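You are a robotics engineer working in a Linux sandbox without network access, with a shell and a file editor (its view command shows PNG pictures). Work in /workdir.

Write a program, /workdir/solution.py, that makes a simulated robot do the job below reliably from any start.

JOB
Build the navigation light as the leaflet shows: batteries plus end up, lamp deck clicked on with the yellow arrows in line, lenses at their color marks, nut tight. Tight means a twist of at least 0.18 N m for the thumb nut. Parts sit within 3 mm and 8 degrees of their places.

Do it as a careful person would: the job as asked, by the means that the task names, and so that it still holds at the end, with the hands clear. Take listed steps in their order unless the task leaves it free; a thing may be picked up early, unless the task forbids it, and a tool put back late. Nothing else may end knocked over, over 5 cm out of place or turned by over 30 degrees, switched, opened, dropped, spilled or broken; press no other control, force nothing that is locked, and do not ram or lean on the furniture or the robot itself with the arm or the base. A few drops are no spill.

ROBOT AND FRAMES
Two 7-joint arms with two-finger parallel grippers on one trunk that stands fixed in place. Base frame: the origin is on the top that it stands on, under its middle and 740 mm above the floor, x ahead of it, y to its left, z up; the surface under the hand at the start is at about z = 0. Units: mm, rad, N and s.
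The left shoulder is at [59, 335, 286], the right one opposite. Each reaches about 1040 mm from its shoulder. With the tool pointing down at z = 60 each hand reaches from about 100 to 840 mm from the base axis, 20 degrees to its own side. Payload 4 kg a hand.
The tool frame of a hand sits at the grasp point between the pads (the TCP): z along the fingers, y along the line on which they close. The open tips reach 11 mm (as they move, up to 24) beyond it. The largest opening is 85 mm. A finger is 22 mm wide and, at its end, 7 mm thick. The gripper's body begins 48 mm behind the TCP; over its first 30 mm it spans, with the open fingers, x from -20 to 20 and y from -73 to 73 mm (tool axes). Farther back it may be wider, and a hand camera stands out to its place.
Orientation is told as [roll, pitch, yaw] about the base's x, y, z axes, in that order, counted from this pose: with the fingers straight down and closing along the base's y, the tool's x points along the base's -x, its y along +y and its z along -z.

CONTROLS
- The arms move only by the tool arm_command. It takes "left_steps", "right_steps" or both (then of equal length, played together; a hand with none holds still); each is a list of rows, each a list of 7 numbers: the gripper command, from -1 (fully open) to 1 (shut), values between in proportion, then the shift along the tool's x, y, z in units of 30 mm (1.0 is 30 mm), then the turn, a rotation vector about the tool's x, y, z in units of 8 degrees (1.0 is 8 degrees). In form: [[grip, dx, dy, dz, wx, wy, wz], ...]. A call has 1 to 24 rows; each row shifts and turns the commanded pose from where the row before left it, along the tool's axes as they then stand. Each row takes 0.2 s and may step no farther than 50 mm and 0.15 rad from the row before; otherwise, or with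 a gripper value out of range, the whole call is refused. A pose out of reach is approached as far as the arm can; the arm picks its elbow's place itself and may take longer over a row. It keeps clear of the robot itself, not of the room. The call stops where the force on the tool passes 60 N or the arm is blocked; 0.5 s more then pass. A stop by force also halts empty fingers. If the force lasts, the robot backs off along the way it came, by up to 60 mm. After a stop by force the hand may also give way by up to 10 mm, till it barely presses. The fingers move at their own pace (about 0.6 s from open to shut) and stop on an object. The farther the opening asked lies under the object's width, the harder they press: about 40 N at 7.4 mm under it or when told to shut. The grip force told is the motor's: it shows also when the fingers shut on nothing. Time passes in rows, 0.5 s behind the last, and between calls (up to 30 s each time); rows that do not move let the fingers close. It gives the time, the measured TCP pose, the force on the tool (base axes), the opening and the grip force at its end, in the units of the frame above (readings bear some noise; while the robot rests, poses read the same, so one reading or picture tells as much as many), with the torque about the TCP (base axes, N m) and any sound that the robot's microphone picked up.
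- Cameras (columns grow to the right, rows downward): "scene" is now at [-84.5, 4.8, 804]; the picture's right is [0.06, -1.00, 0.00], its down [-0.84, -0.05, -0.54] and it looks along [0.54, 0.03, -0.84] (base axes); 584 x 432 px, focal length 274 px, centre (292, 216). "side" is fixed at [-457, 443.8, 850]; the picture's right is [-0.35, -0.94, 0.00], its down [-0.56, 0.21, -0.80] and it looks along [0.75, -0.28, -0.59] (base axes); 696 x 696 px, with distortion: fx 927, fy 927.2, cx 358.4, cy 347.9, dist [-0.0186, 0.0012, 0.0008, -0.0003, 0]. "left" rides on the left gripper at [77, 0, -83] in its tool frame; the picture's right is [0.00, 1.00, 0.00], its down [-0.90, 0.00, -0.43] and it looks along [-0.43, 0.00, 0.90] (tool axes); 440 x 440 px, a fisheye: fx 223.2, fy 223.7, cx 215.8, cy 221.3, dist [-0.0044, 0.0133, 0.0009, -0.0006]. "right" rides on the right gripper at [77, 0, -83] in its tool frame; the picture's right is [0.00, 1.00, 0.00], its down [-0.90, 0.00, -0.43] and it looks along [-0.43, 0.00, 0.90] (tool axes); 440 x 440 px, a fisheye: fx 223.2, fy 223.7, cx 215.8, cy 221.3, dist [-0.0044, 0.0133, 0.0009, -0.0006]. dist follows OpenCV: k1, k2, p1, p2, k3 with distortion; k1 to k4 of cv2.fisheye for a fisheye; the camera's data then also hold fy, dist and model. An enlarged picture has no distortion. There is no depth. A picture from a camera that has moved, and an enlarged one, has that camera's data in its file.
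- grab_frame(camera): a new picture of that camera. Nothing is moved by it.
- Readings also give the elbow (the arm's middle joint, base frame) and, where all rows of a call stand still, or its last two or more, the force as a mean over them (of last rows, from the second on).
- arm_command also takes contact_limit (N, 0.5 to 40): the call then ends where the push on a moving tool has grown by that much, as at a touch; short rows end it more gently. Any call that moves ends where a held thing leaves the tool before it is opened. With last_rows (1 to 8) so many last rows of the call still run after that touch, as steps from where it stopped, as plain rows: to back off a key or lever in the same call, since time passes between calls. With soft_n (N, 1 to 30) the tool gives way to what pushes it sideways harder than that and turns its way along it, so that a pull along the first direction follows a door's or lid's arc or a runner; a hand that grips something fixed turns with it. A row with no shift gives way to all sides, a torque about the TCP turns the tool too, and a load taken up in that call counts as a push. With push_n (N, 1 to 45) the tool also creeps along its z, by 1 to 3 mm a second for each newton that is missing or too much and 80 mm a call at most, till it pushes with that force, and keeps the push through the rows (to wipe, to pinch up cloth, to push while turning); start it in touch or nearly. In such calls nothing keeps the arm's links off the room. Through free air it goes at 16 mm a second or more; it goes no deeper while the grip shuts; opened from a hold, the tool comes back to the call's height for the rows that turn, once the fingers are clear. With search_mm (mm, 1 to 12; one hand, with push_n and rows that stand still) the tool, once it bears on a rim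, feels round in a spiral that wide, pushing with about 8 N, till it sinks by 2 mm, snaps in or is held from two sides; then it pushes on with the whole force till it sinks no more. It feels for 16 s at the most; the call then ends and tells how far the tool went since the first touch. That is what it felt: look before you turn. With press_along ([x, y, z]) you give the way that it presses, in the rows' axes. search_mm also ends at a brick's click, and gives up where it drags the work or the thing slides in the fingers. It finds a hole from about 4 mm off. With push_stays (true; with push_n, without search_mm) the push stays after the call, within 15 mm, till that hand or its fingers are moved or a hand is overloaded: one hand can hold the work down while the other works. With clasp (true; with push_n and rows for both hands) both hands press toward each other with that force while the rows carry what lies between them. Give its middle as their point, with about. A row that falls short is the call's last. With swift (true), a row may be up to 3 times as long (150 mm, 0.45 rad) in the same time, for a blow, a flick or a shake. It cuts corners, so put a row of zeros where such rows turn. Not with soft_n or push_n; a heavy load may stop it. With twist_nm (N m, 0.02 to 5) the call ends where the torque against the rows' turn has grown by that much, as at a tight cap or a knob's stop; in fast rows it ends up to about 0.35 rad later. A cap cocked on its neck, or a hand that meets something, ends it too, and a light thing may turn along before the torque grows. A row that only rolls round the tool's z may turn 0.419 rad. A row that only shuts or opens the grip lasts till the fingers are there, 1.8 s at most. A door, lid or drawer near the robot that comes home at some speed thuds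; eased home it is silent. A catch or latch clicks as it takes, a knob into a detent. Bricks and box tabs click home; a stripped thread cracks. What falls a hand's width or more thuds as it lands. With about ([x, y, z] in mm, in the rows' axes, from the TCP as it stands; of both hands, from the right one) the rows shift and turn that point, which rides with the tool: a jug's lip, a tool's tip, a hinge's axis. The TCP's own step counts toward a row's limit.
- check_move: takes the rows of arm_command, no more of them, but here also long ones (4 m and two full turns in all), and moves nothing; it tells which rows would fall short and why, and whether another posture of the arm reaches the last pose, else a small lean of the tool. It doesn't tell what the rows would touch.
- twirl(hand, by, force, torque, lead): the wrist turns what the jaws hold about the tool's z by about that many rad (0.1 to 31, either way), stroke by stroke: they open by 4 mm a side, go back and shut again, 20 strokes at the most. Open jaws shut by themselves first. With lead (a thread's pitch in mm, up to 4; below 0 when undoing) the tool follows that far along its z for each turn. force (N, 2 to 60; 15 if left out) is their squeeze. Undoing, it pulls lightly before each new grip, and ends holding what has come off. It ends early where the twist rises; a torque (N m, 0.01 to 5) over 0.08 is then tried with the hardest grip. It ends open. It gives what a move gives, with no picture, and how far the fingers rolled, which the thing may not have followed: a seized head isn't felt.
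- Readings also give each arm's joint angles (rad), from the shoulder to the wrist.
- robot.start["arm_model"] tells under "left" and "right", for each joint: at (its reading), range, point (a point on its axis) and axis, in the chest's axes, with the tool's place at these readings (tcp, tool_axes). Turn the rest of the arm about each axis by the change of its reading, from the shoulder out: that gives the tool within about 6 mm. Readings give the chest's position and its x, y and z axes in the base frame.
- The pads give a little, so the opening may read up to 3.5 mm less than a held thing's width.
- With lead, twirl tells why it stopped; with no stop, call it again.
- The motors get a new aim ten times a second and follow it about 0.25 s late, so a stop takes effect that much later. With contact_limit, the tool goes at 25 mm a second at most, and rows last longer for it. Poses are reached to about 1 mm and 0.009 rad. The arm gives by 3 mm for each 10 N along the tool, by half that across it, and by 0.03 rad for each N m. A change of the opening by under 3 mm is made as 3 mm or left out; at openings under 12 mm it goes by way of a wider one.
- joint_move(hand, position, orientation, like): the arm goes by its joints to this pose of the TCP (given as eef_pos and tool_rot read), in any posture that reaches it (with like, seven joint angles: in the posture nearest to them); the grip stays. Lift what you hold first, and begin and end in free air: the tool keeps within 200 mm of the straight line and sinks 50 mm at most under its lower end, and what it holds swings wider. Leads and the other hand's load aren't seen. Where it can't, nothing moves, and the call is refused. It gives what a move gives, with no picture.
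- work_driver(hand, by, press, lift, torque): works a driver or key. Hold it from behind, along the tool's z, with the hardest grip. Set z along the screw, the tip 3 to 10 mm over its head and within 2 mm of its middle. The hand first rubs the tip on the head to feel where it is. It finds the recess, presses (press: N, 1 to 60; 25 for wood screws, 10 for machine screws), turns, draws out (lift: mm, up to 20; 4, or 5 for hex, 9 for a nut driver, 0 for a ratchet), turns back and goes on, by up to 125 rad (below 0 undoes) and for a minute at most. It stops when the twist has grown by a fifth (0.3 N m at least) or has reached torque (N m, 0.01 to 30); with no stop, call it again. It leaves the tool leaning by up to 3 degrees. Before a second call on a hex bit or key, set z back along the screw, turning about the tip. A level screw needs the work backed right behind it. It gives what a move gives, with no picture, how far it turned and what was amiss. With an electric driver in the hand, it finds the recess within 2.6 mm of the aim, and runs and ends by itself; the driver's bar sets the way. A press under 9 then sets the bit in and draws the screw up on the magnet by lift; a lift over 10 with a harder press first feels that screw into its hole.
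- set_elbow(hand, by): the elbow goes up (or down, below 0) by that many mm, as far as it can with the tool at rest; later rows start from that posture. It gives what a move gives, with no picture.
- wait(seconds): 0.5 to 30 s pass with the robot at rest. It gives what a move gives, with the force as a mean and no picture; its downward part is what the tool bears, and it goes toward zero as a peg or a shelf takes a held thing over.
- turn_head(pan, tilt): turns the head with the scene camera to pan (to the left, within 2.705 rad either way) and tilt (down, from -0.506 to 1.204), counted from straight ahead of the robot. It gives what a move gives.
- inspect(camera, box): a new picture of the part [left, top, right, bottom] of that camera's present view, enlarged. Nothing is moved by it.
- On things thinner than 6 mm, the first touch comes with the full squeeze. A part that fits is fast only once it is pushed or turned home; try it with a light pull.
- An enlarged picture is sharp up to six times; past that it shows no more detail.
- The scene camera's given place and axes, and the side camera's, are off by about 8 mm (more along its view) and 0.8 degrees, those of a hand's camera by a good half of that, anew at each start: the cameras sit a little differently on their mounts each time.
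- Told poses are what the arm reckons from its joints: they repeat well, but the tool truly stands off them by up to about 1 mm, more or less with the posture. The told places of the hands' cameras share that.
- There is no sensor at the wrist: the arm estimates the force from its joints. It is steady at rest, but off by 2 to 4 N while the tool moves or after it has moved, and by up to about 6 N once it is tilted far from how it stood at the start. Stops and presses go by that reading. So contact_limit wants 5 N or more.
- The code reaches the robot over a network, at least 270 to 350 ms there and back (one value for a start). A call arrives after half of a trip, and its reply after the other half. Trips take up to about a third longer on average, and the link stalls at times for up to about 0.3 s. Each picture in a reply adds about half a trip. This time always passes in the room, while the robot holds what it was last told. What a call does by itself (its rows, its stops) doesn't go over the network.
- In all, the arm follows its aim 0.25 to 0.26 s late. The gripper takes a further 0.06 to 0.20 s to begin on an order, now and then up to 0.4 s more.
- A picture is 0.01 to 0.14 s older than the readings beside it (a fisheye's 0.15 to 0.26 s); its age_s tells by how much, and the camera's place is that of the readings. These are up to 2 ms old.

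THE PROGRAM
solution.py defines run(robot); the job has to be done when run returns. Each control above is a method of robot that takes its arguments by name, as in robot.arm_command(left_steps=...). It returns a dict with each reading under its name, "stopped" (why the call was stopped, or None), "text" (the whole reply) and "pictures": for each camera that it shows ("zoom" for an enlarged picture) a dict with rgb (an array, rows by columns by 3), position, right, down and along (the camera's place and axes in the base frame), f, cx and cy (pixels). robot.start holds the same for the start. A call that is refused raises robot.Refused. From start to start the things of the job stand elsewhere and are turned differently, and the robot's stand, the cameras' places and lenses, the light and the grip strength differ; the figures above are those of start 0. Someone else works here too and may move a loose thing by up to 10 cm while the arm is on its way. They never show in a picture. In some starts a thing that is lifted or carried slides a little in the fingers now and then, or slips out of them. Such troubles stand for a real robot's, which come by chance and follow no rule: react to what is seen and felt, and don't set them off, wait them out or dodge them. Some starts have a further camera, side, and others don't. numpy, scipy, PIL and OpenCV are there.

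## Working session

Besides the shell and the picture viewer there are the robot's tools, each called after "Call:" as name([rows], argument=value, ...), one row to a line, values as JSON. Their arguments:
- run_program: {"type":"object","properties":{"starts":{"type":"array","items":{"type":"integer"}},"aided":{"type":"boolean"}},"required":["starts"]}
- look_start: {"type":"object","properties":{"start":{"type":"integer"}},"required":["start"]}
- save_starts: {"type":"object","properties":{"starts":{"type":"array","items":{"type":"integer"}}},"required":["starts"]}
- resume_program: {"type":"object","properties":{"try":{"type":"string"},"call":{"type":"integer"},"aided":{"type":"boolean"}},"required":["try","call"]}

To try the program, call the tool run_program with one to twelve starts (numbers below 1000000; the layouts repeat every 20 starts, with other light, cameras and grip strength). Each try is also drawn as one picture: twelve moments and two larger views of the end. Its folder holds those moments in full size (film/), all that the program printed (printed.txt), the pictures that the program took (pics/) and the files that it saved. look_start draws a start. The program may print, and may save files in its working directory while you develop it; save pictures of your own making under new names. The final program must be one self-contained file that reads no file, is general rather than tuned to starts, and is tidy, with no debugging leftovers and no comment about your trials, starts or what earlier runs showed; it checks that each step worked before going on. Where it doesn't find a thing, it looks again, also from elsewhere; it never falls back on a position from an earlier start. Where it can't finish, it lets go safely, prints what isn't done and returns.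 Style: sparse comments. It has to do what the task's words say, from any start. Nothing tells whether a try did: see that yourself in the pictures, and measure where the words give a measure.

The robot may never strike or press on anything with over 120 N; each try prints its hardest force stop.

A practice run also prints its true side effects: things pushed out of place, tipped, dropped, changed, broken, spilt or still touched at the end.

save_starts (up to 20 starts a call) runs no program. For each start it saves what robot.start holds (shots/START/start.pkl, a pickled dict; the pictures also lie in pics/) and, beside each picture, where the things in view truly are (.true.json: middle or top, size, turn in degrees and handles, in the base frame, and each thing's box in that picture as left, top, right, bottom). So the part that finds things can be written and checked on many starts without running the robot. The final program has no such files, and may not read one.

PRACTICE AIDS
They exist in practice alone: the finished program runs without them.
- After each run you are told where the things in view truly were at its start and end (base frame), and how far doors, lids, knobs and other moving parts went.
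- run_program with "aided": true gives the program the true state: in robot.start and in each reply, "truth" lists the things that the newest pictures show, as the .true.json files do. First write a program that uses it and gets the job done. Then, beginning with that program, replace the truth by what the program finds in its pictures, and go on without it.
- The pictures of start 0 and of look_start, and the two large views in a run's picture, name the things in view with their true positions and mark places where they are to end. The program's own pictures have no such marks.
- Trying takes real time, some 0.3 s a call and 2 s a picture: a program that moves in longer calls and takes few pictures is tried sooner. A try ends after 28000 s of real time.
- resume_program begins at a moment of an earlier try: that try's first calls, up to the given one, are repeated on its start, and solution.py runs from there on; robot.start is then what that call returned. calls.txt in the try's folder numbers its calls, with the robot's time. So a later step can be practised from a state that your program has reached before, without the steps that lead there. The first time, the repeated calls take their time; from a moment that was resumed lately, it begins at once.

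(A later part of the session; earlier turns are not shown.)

```bash
cd /workdir && ls && wc -l src/*.py dev/dbg.py && cat mk.py && cat src/a_base.py src/b_arm.py
```

```text
__pycache__
dev
m.png
m2.png
mk.py
mk.sh
mont.py
pics
runs
shots
solution.py
src
src_old1
src_old2
start0
   72 src/a_base.py
  132 src/b_arm.py
  189 src/c_shape.py
  295 src/d_vision.py
  250 src/e_rig.py
  200 src/f_bench.py
  331 src/g_hands.py
  303 src/h_job.py
   79 dev/dbg.py
 1851 total
#!/usr/bin/env python3
# mk.py [stop N] [resume state.pkl] [extra file] | final
import sys,glob,base64,py_compile,re
a=sys.argv[1:]; src=''.join(open(f).read() for f in sorted(glob.glob('/workdir/src/[a-h]_*.py')))
if a==['final']:
    src=''.join(l for l in src.splitlines(True) if not l.rstrip().endswith('# dbg'))
else:
    o=dict(zip(a[::2],a[1::2]))
    src+=open('/workdir/dev/dbg.py').read()+f"\nSTOP={o.get('stop')}\nRESUME={base64.b64encode(open(o['resume'],'rb').read()) if 'resume' in o else None!r}\n"
    if 'extra' in o: src+=open(o['extra']).read()
open('/workdir/solution.py','w').write(src); py_compile.compile('/workdir/solution.py',doraise=True)
"""Builds the navigation light: batteries, seal ring, lamp deck, lamp ring, lenses, lid, thumb nut.

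Lengths are in mm and angles in rad. Poses are 4 x 4 matrices in the base frame.
"""
import warnings

import cv2
import numpy as np
from scipy.spatial.transform import Rotation

HANDS = ("left", "right")
OTHER = {"left": "right", "right": "left"}
COLOURS = ("table", "dark", "white", "red", "green", "blue", "yellow", "orange", "wood", "steel", "mirror", "led", "hand", "grey", "cell")
DEG = np.pi / 180
UP = np.array([0.0, 0.0, 1.0])


class Setback(Exception):
    """A step did not work; it may be tried again."""


def shift(x=0.0, y=0.0, z=0.0):
    pose = np.eye(4)
    pose[:3, 3] = x, y, z
    return pose


def turn(x=0.0, y=0.0, z=0.0):
    pose = np.eye(4)
    pose[:3, :3] = Rotation.from_rotvec([x, y, z]).as_matrix()
    return pose


def inverse(pose):
    return np.linalg.inv(pose)


def apply(pose, points):
    return np.asarray(points, float) @ pose[:3, :3].T + pose[:3, 3]


def unit(v):
    return v / np.maximum(np.linalg.norm(v, axis=-1, keepdims=True), 1e-9)


def wrap(angle):
    return (angle + np.pi) % (2 * np.pi) - np.pi


def heading(v):
    return np.arctan2(v[1], v[0])


def tilt(pose):
    return np.arccos(np.clip(pose[2, 2], -1, 1))


def difference(a, b):
    """Distance and angle between two poses."""
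    return np.linalg.norm(a[:3, 3] - b[:3, 3]), Rotation.from_matrix(a[:3, :3].T @ b[:3, :3]).magnitude()


def circle(count):
    return np.arange(count) * 2 * np.pi / count


def polar(radius, angle):
    return radius * np.stack([np.cos(angle), np.sin(angle)], -1)


DOWN = turn(y=np.pi)


# ---------------------------------------------------------------- arms and free space

def tip_reach(opening):
    """How far the fingertips stand beyond the TCP at this opening."""
    sine = 0.649 - (85 - opening) / 114.3
    return min(24.0, 11 + 57.15 * (np.sqrt(1 - sine ** 2) - 0.761))


def hand_balls(opening):
    """The hand as balls (x, y, z, radius) in the tool frame."""
    tip, half = tip_reach(opening), opening / 2
    balls = [(0, 0, z, 39) for z in (-115, -155, -195, -235, -275)] + [(81, 0, -90, 20), (-52, 0, -93, 22)]
    for side in (-1, 1):
        knuckle, link = np.array([half + 14, tip - 47]), np.array([49 + opening / 10, -58])
        balls += [(62, 25 * side, -143, 24), (0, 18 * side, -69, 21), (0, side * link[0], link[1], 16),
                  (0, side * knuckle[0], knuckle[1], 14),
                  (0, side * (knuckle[0] + link[0]) / 2, (knuckle[1] + link[1]) / 2, 15)]
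        balls += [(x, side * (half + 3.3), tip - 3.5, 3.5) for x in (-7, 0, 7)]
        balls += [(x, side * (half + 6.5), tip - z, 6.5) for x in (-4.5, 4.5) for z in (13, 23, 33)]
    return np.array(balls, float)


def trunk_balls():
    foot = [(0, 0, 25, 52), (0, 0, 65, 45), (50, 0, 100, 30), (10, 0, 100, 34), (-55, 0, 100, 38)]
    pole = [(-160 * s, 0, 100 + 650 * s, 27) for s in np.linspace(0.05, 1, 17)]
    return np.array(foot + pole + [(-130, 0, 800, 85)], float)


class Arm:
    """Kinematics of one arm, for many postures at once."""

    def __init__(self, model, chest):
        self.at = np.array(model["at"])
        self.low, self.high = np.array(model["range"]).T
        self.points = np.array(model["point"]) + chest
        self.axes = unit(np.array(model["axis"]))
        self.tool = shift(*(np.array(model["tcp"]) + chest))
        self.tool[:3, :3] = Rotation.from_matrix(np.array(model["tool_axes"]).T).as_matrix()
        self.column = np.array([(*self.points[0, :2], z, 50) for z in (30, 100, 170, 230)])

    def chain(self, q):
        """Joint points, joint axes and tool pose."""
        rot, pos = np.tile(np.eye(3), (len(q), 1, 1)), np.zeros((len(q), 3))
        points, axes = [], []
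        for i, (point, axis) in enumerate(zip(self.points, self.axes)):
            points.append(rot @ point + pos)
            axes.append(rot @ axis)
            cross = np.cross(np.eye(3), axis)
            angle = (q[:, i] - self.at[i])[:, None, None]
            rot = rot @ (np.eye(3) + np.sin(angle) * cross + (1 - np.cos(angle)) * (cross @ cross))
            pos = points[-1] - rot @ point
        tool = np.tile(np.eye(4), (len(q), 1, 1))
        tool[:, :3, :3], tool[:, :3, 3] = rot, pos
        return np.stack(points, 1), np.stack(axes, 1), tool @ self.tool

    def seed(self, poses, swivel):
        wrist = poses[:, :3, 3] - 310 * poses[:, :3, 2] - self.points[1]
        q = np.tile([0, 0.4, 0, 1.7, 0, 1.0, 0], (len(poses), 1))
        q[:, 2] = swivel
        q[:, 0] = np.arctan2(wrist[:, 1], wrist[:, 0]) * self.axes[0, 2] + 0.8 * q[:, 2]
        axes = np.swapaxes(self.chain(q)[2][:, :3, :3], 1, 2) @ poses[:, :3, :3]
        roll = np.arctan2(axes[:, 1, 0] - axes[:, 0, 1], axes[:, 0, 0] + axes[:, 1, 1])
        q[:, 6] = roll * np.sign(self.axes[6] @ self.tool[:3, 2])
        return q

    def solve(self, poses, seeds):
        """Postures for these poses, with the third joint as seeded, and their distance from the joints' ends."""
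        q, error = seeds.copy(), np.ones(len(seeds))
        for _ in range(30):
            busy = error > 2e-4
            if not busy.any():
                break
            points, axes, tool = self.chain(q[busy])
            spin = Rotation.from_matrix(poses[busy, :3, :3] @ np.swapaxes(tool[:, :3, :3], 1, 2)).as_rotvec()
            miss = np.c_[(poses[busy, :3, 3] - tool[:, :3, 3]) / 300, spin]
            error[busy] = np.linalg.norm(miss, axis=1)
            jacobian = np.concatenate([np.cross(axes, tool[:, None, :3, 3] - points) / 300, axes], 2)
            jacobian[:, 2] = 0
            normal = np.swapaxes(jacobian, 1, 2) @ jacobian + 1e-3 * np.eye(6)
            step = (jacobian @ np.linalg.solve(normal, miss[..., None]))[..., 0]
            q[busy] += step / np.maximum(1, np.abs(step).max(1, keepdims=True) / 0.5)
        q = wrap(q)
        slack = np.minimum(q - self.low, self.high - q)
        slack[:, 3] = np.minimum(slack[:, 3], q[:, 3] - 0.25)
        return q, np.where(error < 2e-3, slack.min(1), -1)

    def balls(self, q, hand):
        """Ball centres and radii: eight for the shoulder and upper arm, then the rest, the hand last."""
        points, axes, tool = self.chain(q)
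        shoulder, elbow, wrist = points[:, 1], points[:, 3], points[:, 5]
        links = [(shoulder + s * axes[:, 1], 52) for s in (-28, 28)]
        links += [(shoulder + s * (elbow - shoulder), 48) for s in np.linspace(0.15, 0.85, 6)]
        links += [(elbow + s * axes[:, 3], 52) for s in (-28, 28)]
        links += [(elbow + s * (wrist - elbow), 43) for s in (0.2, 0.4, 0.6, 0.8)]
        links += [(wrist + s * axes[:, 5], 42) for s in (-20, 20)]
        in_hand = np.einsum("nij,mj->nmi", tool[:, :3, :3], hand[:, :3]) + tool[:, None, :3, 3]
        centres = np.concatenate([np.stack([c for c, _ in links], 1), in_hand], 1)
        return centres, np.r_[[r for _, r in links], hand[:, 3]]


def ball_gap(centres, radii, others, other_radii):
    apart = np.linalg.norm(centres[:, :, None] - others[..., None, :, :], axis=3)
    return (apart - radii[:, None] - other_radii).min((1, 2))


class Room:
    """What the arms have to keep clear of, apart from the parts."""

    def __init__(self):
        self.low = np.array([-130.0, -445.0])
        self.high = np.array([620.0, 445.0])
        self.leaflet = None
        self.trunk = trunk_balls()

    def admit(self, place):
        """The table goes on for a good hand's width round every part."""
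        self.low = np.minimum(self.low, place[:2] - 115)
        self.high = np.maximum(self.high, place[:2] + 115)

    def gap(self, centres, radii):
        border = np.minimum(centres[..., :2] - self.low, self.high - centres[..., :2])
        border[..., 0] += np.maximum(centres[..., 2] - 400, 0)
        gap = border.min(2) + 15
        if self.leaflet is None:
            gap = np.minimum(gap, np.hypot(np.maximum(280 - centres[..., 0], 0), np.maximum(centres[..., 2] - 270, 0)))
        else:
            x, y, z = np.moveaxis(apply(inverse(self.leaflet), centres), 2, 0)
            across = np.maximum.reduce([0.892 * x + 0.453 * z, z - 265, -195 - x])
            gap = np.minimum(gap, np.hypot(np.maximum(across, 0), np.maximum(np.abs(y) - 210, 0)))
        return (gap - radii).min(1)
```

```bash
cd /workdir && cat src/c_shape.py src/e_rig.py
```

```text
# ---------------------------------------------------------------- shapes

def chord(eye, rays, x, y, radius):
    """Where rays enter and leave an upright cylinder."""
    offset = eye[:2] - (x, y)
    square = np.maximum((rays[:, :2] ** 2).sum(1), 1e-12)
    middle = -(rays[:, :2] @ offset) / square
    spread = middle ** 2 - (offset @ offset - radius ** 2) / square
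    half = np.where(spread > 0, np.sqrt(np.abs(spread)), -1.0)
    return middle - half, middle + half


class Solid:
    """A flat figure drawn out along z: a convex polygon, or a disc or sector with round bores."""

    def __init__(self, colour, low, high, radius=0.0, bore=0.0, at=(0, 0), span=0.0, corners=(), holes=()):
        self.colour, self.low, self.high = COLOURS.index(colour), low, high
        self.radius, self.at, self.span = radius, np.array(at, float), span or np.pi
        self.bores = list(holes) + ([(*at, bore)] if bore else [])
        self.planes = [(UP, high), (-UP, -low)]
        self.corners = np.array(corners, float).reshape(-1, 2)
        sides = list(zip(self.corners, np.roll(self.corners, -1, 0)))
        if span:
            ends = polar(1, np.array([-span, span]))
            sides = [(bore * ends[0], radius * ends[0]), (radius * ends[1], bore * ends[1])]
            self.corners = np.vstack(sides)
        points, tangents = [], []
        for a, b in sides:
            normal = np.array([b[1] - a[1], a[0] - b[0], 0])
            self.planes.append((normal, normal[:2] @ a))
            points.append(a + spaced(np.linalg.norm(b - a))[:, None] * (b - a))
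            tangents.append(np.tile(unit(b - a), (len(points[-1]), 1)))
        for x, y, r in self.bores + ([(*at, radius)] if radius else []):
            angles = (2 * spaced(2 * self.span * r + 15) - 1) * self.span
            points.append(polar(r, angles) + (x, y))
            tangents.append(polar(1, angles + np.pi / 2))
        self.loop = np.c_[np.vstack(points), np.vstack(tangents)]
        self.hull = np.vstack([np.insert(self.loop[:, :2], 2, z, axis=1) for z in (low, high)])
        self.mark = high - low < 0.3

    def depth(self, eye, rays):
        near, far = np.zeros(len(rays)), np.full(len(rays), np.inf)
        for normal, offset in self.planes:
            slope = rays @ normal + 1e-12
            crossing = (offset - eye @ normal) / slope
            near = np.where(slope < 0, np.maximum(near, crossing), near)
            far = np.where(slope > 0, np.minimum(far, crossing), far)
        if self.radius:
            enter, leave = chord(eye, rays, *self.at, self.radius)
            near, far = np.maximum(near, enter), np.minimum(far, leave)
        for bore in self.bores:
            enter, leave = chord(eye, rays, *bore)
            near = np.where((near > enter) & (near < leave), leave, near)
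        return np.where(near < far, near, np.inf)

    def edges(self, eye):
        """Rows of a point and its tangent, on the rims and on the outline as seen from eye."""
        levels = (self.high, self.low) if self.high - self.low > 1 else (self.high,)
        rows = [np.insert(self.loop, [2, 4], [z, 0], axis=1) for z in levels]
        posts, toward = list(self.corners), eye[:2] - self.at
        if 0 < self.radius < np.linalg.norm(toward):
            angles = heading(toward) + np.array([-1, 1]) * np.arccos(self.radius / np.linalg.norm(toward))
            posts += list(self.at + polar(self.radius, angles[np.abs(wrap(angles)) <= self.span]))
        if self.high - self.low > 3:
            rows += [[(*post, z, 0, 0, 1) for z in self.low + spaced(self.high - self.low) * (self.high - self.low)]
                     for post in posts]
        return np.vstack(rows)


class Placed:
    """A solid at a pose within a larger shape."""

    def __init__(self, solid, pose):
        self.solid, self.pose, self.back = solid, pose, inverse(pose)
        self.colour, self.mark, self.hull = solid.colour, solid.mark, apply(pose, solid.hull)

    def depth(self, eye, rays):
        return self.solid.depth(apply(self.back, eye), rays @ self.pose[:3, :3])

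    def edges(self, eye):
        rows = self.solid.edges(apply(self.back, eye))
        return np.c_[apply(self.pose, rows[:, :3]), rows[:, 3:] @ self.pose[:3, :3].T]


def spaced(length):
    count = int(length / 2.5) + 1
    return (np.arange(count) + 0.5) / count


def box(x0, x1, y0, y1):
    return [(x0, y0), (x1, y0), (x1, y1), (x0, y1)]


def cast(bodies, eye, rays):
    """Depth and colour of what each ray meets first, among bodies of (solids, pose)."""
    nearest, colour = np.full(len(rays), np.inf), np.zeros(len(rays), int)
    for solids, pose in bodies:
        local_eye, local_rays = (eye - pose[:3, 3]) @ pose[:3, :3], rays @ pose[:3, :3]
        for solid in solids:
            depth = solid.depth(local_eye, local_rays)
            colour[depth < nearest] = solid.colour
            nearest = np.minimum(nearest, depth)
    return nearest, colour


def finger_solids(opening):
    tip, half = tip_reach(opening), opening / 2
    solids = [Solid("hand", -130, -46, corners=box(-21, 21, -66, 66))]
    for side in (-1, 1):
        for width, inner, outer, low, high in ((11.6, -0.2, 7.6, tip - 39, tip + 0.6), (10.6, 5, 13.5, tip - 48, tip - 5.5),
                                               (20, 1, 34, -60, tip - 41)):
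            solids.append(Solid("hand", low, high, corners=box(-width, width, *sorted(side * (half + np.array([inner, outer]))))))
    return solids


def ring(radius, levels, count, size, span=0.0):
    angles = np.linspace(-span, span, count) if span else circle(count)
    return [(*polar(radius, angle), z, size) for z in levels for angle in angles]


class Shape:
    """A kind of part, with z along its axis. Its rests are the poses in which it stays on the table."""

    def __init__(self, name, solids, balls, key, area, pitches, turns=1, count=1, ease=1.0):
        self.name, self.solids, self.key, self.area = name, solids, key, area
        self.turns, self.count, self.ease = turns, count, ease
        self.balls = np.array(balls, float)
        self.hull = np.vstack([solid.hull for solid in solids])
        self.centre = (self.hull.min(0) + self.hull.max(0)) / 2
        self.size = np.linalg.norm(self.hull - self.centre, axis=1).max()
        self.rests = [self.resting(turn(y=pitch * DEG)) for pitch in pitches]

    def shown(self, pose):
        """Its solids; without the painted marks when it lies on its side, where its roll isn't known."""
        return [solid for solid in self.solids if pose[2, 2] > 0.5 or not solid.mark]

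    def resting(self, pose):
        """The pose moved so that the part's middle is over the origin and the part is on the table."""
        lowest = apply(pose, self.hull)[:, 2].min() if pose[2, 2] < 1 else 0
        return shift(*-apply(pose, self.centre)[:2], -lowest) @ pose

    def upturned(self, pose):
        return pose @ shift(z=2 * self.centre[2]) @ turn(x=np.pi)

    def placed_balls(self, pose):
        return np.c_[apply(pose, self.balls[:, :3]), self.balls[:, 3]]

    def joined(self, pieces):
        """This shape with further shapes on it, given with their poses."""
        solids = self.solids + [Placed(solid, pose) for shape, pose in pieces for solid in shape.solids]
        balls = np.vstack([self.balls] + [shape.placed_balls(pose) for shape, pose in pieces])
        return Shape(self.name, solids, balls, self.key, self.area, [0], self.turns)


def lens_shape(colour, span):
    return Shape(colour + " lens", [Solid(colour, 0, 35.8, 27.6, 24.45, span=span)], ring(26, (6, 18, 30), 5, 7, span - 0.15),
                 colour, (70, 2600), (0, 90, -90), turns=24, ease=0.9 if colour == "white" else 1.1)


HOLES = polar(13.8, circle(4) + np.pi / 4)
BASE = Shape("base", [Solid("dark", 0.5, 10, 49.9), Solid("dark", 15.8, 24.2, 30.5),
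                      Solid("dark", 24.2, 44, 25.1, holes=[(*hole, 7.5) for hole in HOLES]),
                      Solid("yellow", 12.7, 12.9, corners=[(34.3, -7.2), (47.2, 0), (34.3, 7.2)])],
             ring(40, [3], 12, 12) + ring(15, [33], 6, 13), "dark", (2600, 13000), [0], turns=36)
BATTERY = Shape("battery", [Solid("blue", 0, 33.1, 7), Solid("yellow", 33.1, 47.5, 7), Solid("steel", 47.5, 48.5, 6.9),
                            Solid("steel", 49.1, 50, 2.5)],
                ring(0, (6, 19, 31, 44), 1, 8), "cell", (50, 1100), (0, 90, 180), count=4, ease=1.2)
SEAL = Shape("seal ring", [Solid("orange", 0, 8, 30.45, 25.6)], ring(28, [4], 16, 6), "orange", (250, 2400), [0])
DECK = Shape("lamp deck", [Solid("dark", 0, 41.7, 30.4, 26.3), Solid("dark", 41.7, 48, 31.5, 28.4),
                           Solid("dark", 42, 42.9, 28), Solid("mirror", 48.7, 49.6, 22.2),
                           Solid("steel", 49.6, 78, 4.5), Solid("steel", 78, 104, 3),
                           Solid("yellow", 49.6, 49.8, corners=[(9, -7.2), (22.4, 0), (9, 7.2)]),
                           Solid("red", 49.6, 49.8, 4.2, at=polar(16, 0.982)),
                           Solid("green", 49.6, 49.8, 4.2, at=polar(16, -0.982))],
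             ring(20, (11, 37), 8, 14) + ring(0, (58, 71, 84, 97), 1, 7), "dark", (1200, 5500), (0, 88.5), turns=24)
LAMP = Shape("lamp ring", [Solid("led", 0.5, 19.7, 9, 4.9)], ring(0, [10], 1, 13), "led", (90, 750), (0, 90), ease=0.85)
LENSES = [lens_shape("white", 64.1 * DEG), lens_shape("green", 52.6 * DEG), lens_shape("red", 52.6 * DEG)]
LID = Shape("lid", [Solid("dark", 0, 5.5, 31.6), Solid("dark", 7.6, 16.4, 11.05, 3.5)],
            ring(23, [4], 8, 11) + ring(0, [8], 1, 13), "dark", (1300, 4800), (0, 180))
NUT = Shape("thumb nut", [Solid("yellow", 5.1, 13.5, 12.8), Solid("yellow", 3.7, 15, 12, 3.3), Solid("yellow", 0, 3.7, 7.4, 3.3)],
            ring(0, [8], 1, 15), "yellow", (200, 1000), (0, 180, 90))
BLOCK = Shape("cell block", [Solid("wood", 0, 18, corners=box(-80, 80, -22, 22), holes=[(x, 0, 7.5) for x in (-57, -19, 19, 57)])],
              [(x, y, 7, 15) for x in np.linspace(-69, 69, 7) for y in (-11, 11)], "wood", (2500, 12000), [0], turns=24)
LEAFLET = [Solid("white", -210, 210, corners=[(0, 0), (-135, 265), (-193, 0)])]
TRUNK = [Solid("hand", 0, 60, 48), Solid("hand", 60, 120, corners=box(-80, 70, -26, 26)),
         Solid("hand", 0, 330, 45, at=(60, 335)), Solid("hand", 0, 330, 45, at=(60, -335))]
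SHAPES = [BLOCK, BASE, DECK, LID, SEAL, *LENSES, BATTERY, NUT, LAMP]

# ---------------------------------------------------------------- moving and looking

PARK = np.array([0, -0.1, 0, 1.15, 0, 1.3, 0])
LENS = shift(77, 0, -83) @ turn(y=-0.445) @ turn(z=np.pi / 2)


class Plan:
    def __init__(self, hand, index, cost, postures):
        self.hand, self.index, self.cost, self.postures = hand, index, cost, postures


class Rig:
    """The robot: its readings, its cameras and moves that keep clear of the room and the parts."""

    def __init__(self, robot):
        self.robot = robot
        self.state = dict(robot.start)
        chest = np.array(self.state["chest position"])
        self.arms = {hand: Arm(self.state["arm_model"][hand], chest) for hand in HANDS}
        self.room = Room()
        self.parts = []
        self.aim = {hand: self.pose(hand) for hand in HANDS}
        self.opening = {hand: 85.0 for hand in HANDS}
        self.frames = dict(robot.start["pictures"])
        self.mounts = {camera: np.eye(4) for camera in HANDS + ("scene",)}
        self.tints = {}
        self.heard = []

    def call(self, control, **arguments):
        try:
            reply = getattr(self.robot, control)(**arguments)
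        except self.robot.Refused as refusal:
            note("REFUSED", control, refusal)  # dbg
            raise Setback(f"{control} was refused: {refusal}")
        self.state.update(reply)
        self.heard += [line for line in reply["text"].splitlines() if line.startswith("heard")]
        note_call(self, control, arguments, reply)  # dbg
        for part in filter(None, map(self.held, HANDS)):
            before, part.pose = part.middle, self.pose(part.hand) @ part.in_hand
            if self.width(part.hand) < 1.5 or "left the tool" in (reply.get("stopped") or ""):
                self.aim[part.hand] = self.pose(part.hand)
                part.lose(part.middle + np.clip(before - part.middle, -70, 70))
                raise Setback(f"the {part.name} slipped out of the hand")
        return reply

    def pose(self, hand):
        pose = shift(*self.state[hand + "_eef_pos"])
        pose[:3, :3] = Rotation.from_euler("xyz", self.state[hand + "_tool_rot"]).as_matrix()
        return pose @ DOWN

    def joints(self, hand):
        return np.array(self.state[hand + "_joint angles"])

    def width(self, hand):
        return self.state[hand + "_grip_width"]

    def held(self, hand):
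        return next((part for part in self.parts if part.hand == hand), None)

    def rows(self, hand, rows, **options):
        """Plays rows of (shift, turn) in the tool's axes."""
        grip = float(np.clip(1 - self.opening[hand] / 42.5, -1, 1))
        steps = [[grip, *(row[:3] / 30).tolist(), *(row[3:] / (8 * DEG)).tolist()] for row in np.array(rows, float)]
        for first in range(0, len(steps), 24):
            reply = self.call("arm_command", **{hand + "_steps": steps[first:first + 24]}, **options)
            if reply["stopped"]:
                break
        for row in np.array(rows, float):
            self.aim[hand] = self.aim[hand] @ shift(*row[:3]) @ turn(*row[3:])
        distance, angle = difference(self.aim[hand], self.pose(hand))
        if reply["stopped"] or "push_n" in options or distance > 4 or angle > 0.04:
            self.aim[hand] = self.pose(hand)
        return reply

    def glide(self, hand, goal, step=30.0, **options):
        """Moves in a straight line; tells whether nothing stopped it."""
        rest = inverse(self.aim[hand]) @ goal
        spin = Rotation.from_matrix(rest[:3, :3]).as_rotvec()
        count = int(max(np.linalg.norm(rest[:3, 3]) / step, np.linalg.norm(spin) / 0.1)) + 1
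        rows = [np.r_[rest[:3, 3] / count @ turn(*spin * i / count)[:3, :3], spin / count] for i in range(count)]
        return not self.rows(hand, rows, **options)["stopped"]

    def grip(self, hand, opening):
        self.opening[hand] = opening
        self.rows(hand, [np.zeros(6)])
        return self.width(hand)

    def roll(self, hand, angle, step=0.4, **options):
        """Turns the tool about its own axis; tells whether nothing stopped it."""
        count = int(abs(angle) / step) + 1
        return not self.rows(hand, [(0, 0, 0, 0, 0, angle / count)] * count, **options)["stopped"]

    def body(self, hand, opening=None):
        part = self.held(hand)
        if opening is None:
            opening = self.width(hand)
        if part is None:
            return hand_balls(opening)
        return np.vstack([hand_balls(opening), part.shape.placed_balls(part.in_hand)])

    def gap(self, hand, q, body, skip=(), other=None):
        """The clearance of each posture. The other arm is taken as it stands, or as given."""
        centres, radii = self.arms[hand].balls(q, body)
        far = OTHER[hand]
        far_q = self.joints(far) if other is None else other
        far_centres, far_radii = self.arms[far].balls(far_q[None], hand_balls(self.width(far)))
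        fixed = np.vstack([self.room.trunk, self.arms[far].column, np.c_[far_centres[0], far_radii]])
        column = self.arms[hand].column
        gaps = [ball_gap(centres, radii, fixed[:, :3], fixed[:, 3]),
                ball_gap(centres[:, 14:], radii[14:], column[:, :3], column[:, 3]),
                ball_gap(centres[:, 21:], radii[21:], centres[:, :8], radii[:8]),
                self.room.gap(centres[:, 2:], radii[2:]) - 5,
                ((centres[..., 2] - radii) * np.where(radii > 12, 2, 30))[:, :16 + len(hand_balls(0))].min(1)]
        things = [part.balls for part in self.parts if part.pose is not None and not part.hand and part not in skip]
        if things:
            things = np.vstack(things)
            gaps.append(2 * ball_gap(centres[:, 14:], radii[14:], things[:, :3], things[:, 3]))
        return np.min(gaps, axis=0)

    def plans(self, hand, tracks, costs=0.0, opening=None, skip=(), other=None):
        """Rates tracks, which are equally long lists of tool poses; gives the feasible ones, the best first."""
        arm, tracks = self.arms[hand], np.array(tracks)
        costs = np.broadcast_to(costs, len(tracks))
        body = self.body(hand, opening)
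        if other is None:
            other = self.joints(OTHER[hand]) if self.held(OTHER[hand]) else PARK
        found = []
        for swivel in (0.0, 0.7, -0.7):
            extra = costs + 1.5 * abs(swivel)
            index = np.flatnonzero(extra < min([plan.cost for plan in found], default=np.inf))
            q, postures, worst = None, np.zeros(tracks.shape[:2] + (7,)), np.zeros(len(tracks))
            for k in reversed(range(tracks.shape[1])):
                if len(index) == 0:
                    break
                before = arm.seed(tracks[index, k], swivel) if q is None else q
                after, slack = arm.solve(tracks[index, k], before)
                good = slack > 0.04
                if q is not None:
                    good &= np.abs(after - before).max(1) < 2
                index, q, slack = index[good], after[good], slack[good]
                gap = np.concatenate([self.gap(hand, q[i:i + 64], body, skip, other) for i in range(0, len(q), 64)] or [[]])
                postures[index, k] = q
                worst[index] = np.maximum(worst[index], 2 * np.maximum(1 - slack / 0.25, 0) ** 2
                                          + 3 * np.maximum(1 - gap / 30, 0) ** 2)
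                index, q = index[gap > 0], q[gap > 0]
            for i in index:
                way = 0.2 * np.abs(postures[i, 0] - self.joints(hand)).max()
                found.append(Plan(hand, i, extra[i] + worst[i] + way, postures[i]))
        return sorted(found, key=lambda plan: plan.cost)

    def passable(self, hand, start, end, skip):
        q = start + np.linspace(0, 1, int(np.abs(end - start).max() / 0.04) + 3)[:, None] * (end - start)
        tcp = self.arms[hand].chain(q)[2][:, :3, 3]
        line = tcp[-1] - tcp[0]
        along = np.clip((tcp - tcp[0]) @ line / max(line @ line, 1), 0, 1)
        if np.linalg.norm(tcp - tcp[0] - along[:, None] * line, axis=1).max() > 170:
            return False
        lower_end = tcp[[0, -1], 2].min()
        if tcp[:, 2].min() < lower_end - (12 if lower_end < 220 else 35):
            return False
        gap = self.gap(hand, q, self.body(hand), skip)
        away = np.linalg.norm(tcp[:, None] - tcp[[0, -1]], axis=2)
        return bool(np.all(gap >= np.minimum(20, (gap[[0, -1]] - 3 + 0.1 * away).min(1))))

    def route(self, hand, goal, skip):
        arm, start = self.arms[hand], self.joints(hand)
        if self.passable(hand, start, goal, skip):
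            return [goal]
        stops = []
        for q in (start, goal, (start + goal) / 2):
            pose = arm.chain(q[None])[2][0]
            moved = np.array([shift(x, y, z) @ pose for x, y in ((0, 0), (70, 0), (-70, 0), (0, 70), (0, -70))
                              for z in (0, 60, 140, 260) if x or y or z])
            raised, slack = arm.solve(moved, np.tile(q, (len(moved), 1)))
            stops += list(raised[slack > 0.04])
            stops += [np.r_[swing, PARK[1:6], q[6]] for swing in (0, q[0] / 2, q[0])]
        stops = np.array(stops)
        nodes = np.vstack([start, goal, stops[self.gap(hand, stops, self.body(hand), skip) > 8]])
        length = np.abs(nodes[:, None] - nodes).max(2) + 0.4
        checked = set()
        for _ in range(400):
            cost, after = length[:, 1].copy(), np.ones(len(nodes), int)
            cost[1] = 0
            for _ in range(4):
                after, cost = np.argmin(length + cost, 1), np.r_[(length + cost).min(1)]
                cost[1] = 0
            if not np.isfinite(cost[0]):
                break
            path = [0]
            while path[-1] != 1 and len(path) < 8:
                path.append(after[path[-1]])
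            for a, b in zip(path, path[1:]):
                if (a, b) not in checked and not self.passable(hand, nodes[a], nodes[b], skip):
                    length[a, b] = length[b, a] = np.inf
                    break
                checked.add((a, b))
            else:
                return list(nodes[path[1:]])
        raise Setback(f"the {hand} arm finds no clear way")

    def travel(self, hand, goal, skip=()):
        """Goes to a posture by the joints."""
        for q in self.route(hand, goal, skip):
            pose = self.arms[hand].chain(q[None])[2][0]
            angles = Rotation.from_matrix((pose @ DOWN)[:3, :3]).as_euler("xyz")
            reply = self.call("joint_move", hand=hand, position=pose[:3, 3].tolist(), orientation=angles.tolist(),
                              like=q.tolist())
            self.aim[hand] = self.pose(hand)
            if reply["stopped"] or difference(pose, self.pose(hand))[0] > 10:
                raise Setback(f"the {hand} arm was stopped on its way")

    def park(self, hand):
        now = self.joints(hand)
        if np.abs(now - PARK)[:6].max() > 0.15:
            self.travel(hand, np.r_[PARK[:6], np.clip(now[6], -2.0, 2.0)])

    def start(self, plan, skip=()):
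        """Goes to the first pose of a plan, with the other arm out of the way unless it is at work."""
        if not self.held(OTHER[plan.hand]):
            self.park(OTHER[plan.hand])
        self.travel(plan.hand, plan.postures[0], skip)

    def picture(self, camera, centre, reach):
        """An enlarged picture of what lies within reach of centre."""
        frame = self.frames[camera]
        height, width = frame["rgb"].shape[:2]
        told = camera_pose(frame) if camera == "scene" else self.pose(camera) @ LENS
        x, y, z = apply(inverse(told @ self.mounts[camera]), centre)
        distance = np.linalg.norm([x, y, z])
        scale = 1 / z if camera == "scene" else np.arctan2(np.hypot(x, y), z) / max(np.hypot(x, y), 1e-6)
        half = np.clip(frame["f"] * np.arctan(reach / distance), height / 12 + 1, 0.26 * height)
        half = np.array([half * width / height, half])
        middle = np.clip(frame["f"] * scale * np.array([x, y]) + (frame["cx"], frame["cy"]), half, (width, height) - half)
        reply = self.call("inspect", camera=camera, box=[int(v) for v in np.r_[middle - half, middle + half]])
        return self.view(camera, reply["pictures"]["zoom"])

    def view(self, camera, frame):
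        if camera not in self.tints:
            self.tints[camera] = table_tint(frame["rgb"])
        bodies = [(TRUNK, np.eye(4))]
        if self.room.leaflet is not None:
            bodies.append((LEAFLET, self.room.leaflet @ turn(x=np.pi / 2)))
        if camera in HANDS:
            bodies.append((finger_solids(self.width(camera)), self.pose(camera)))
        view = View(frame, self.mounts[camera], self.tints[camera], bodies)
        view.camera = camera
        view.tag = f"{CALLS[0]:03d}_{camera}"  # dbg
        keep(self, view, frame)  # dbg
        return view
```

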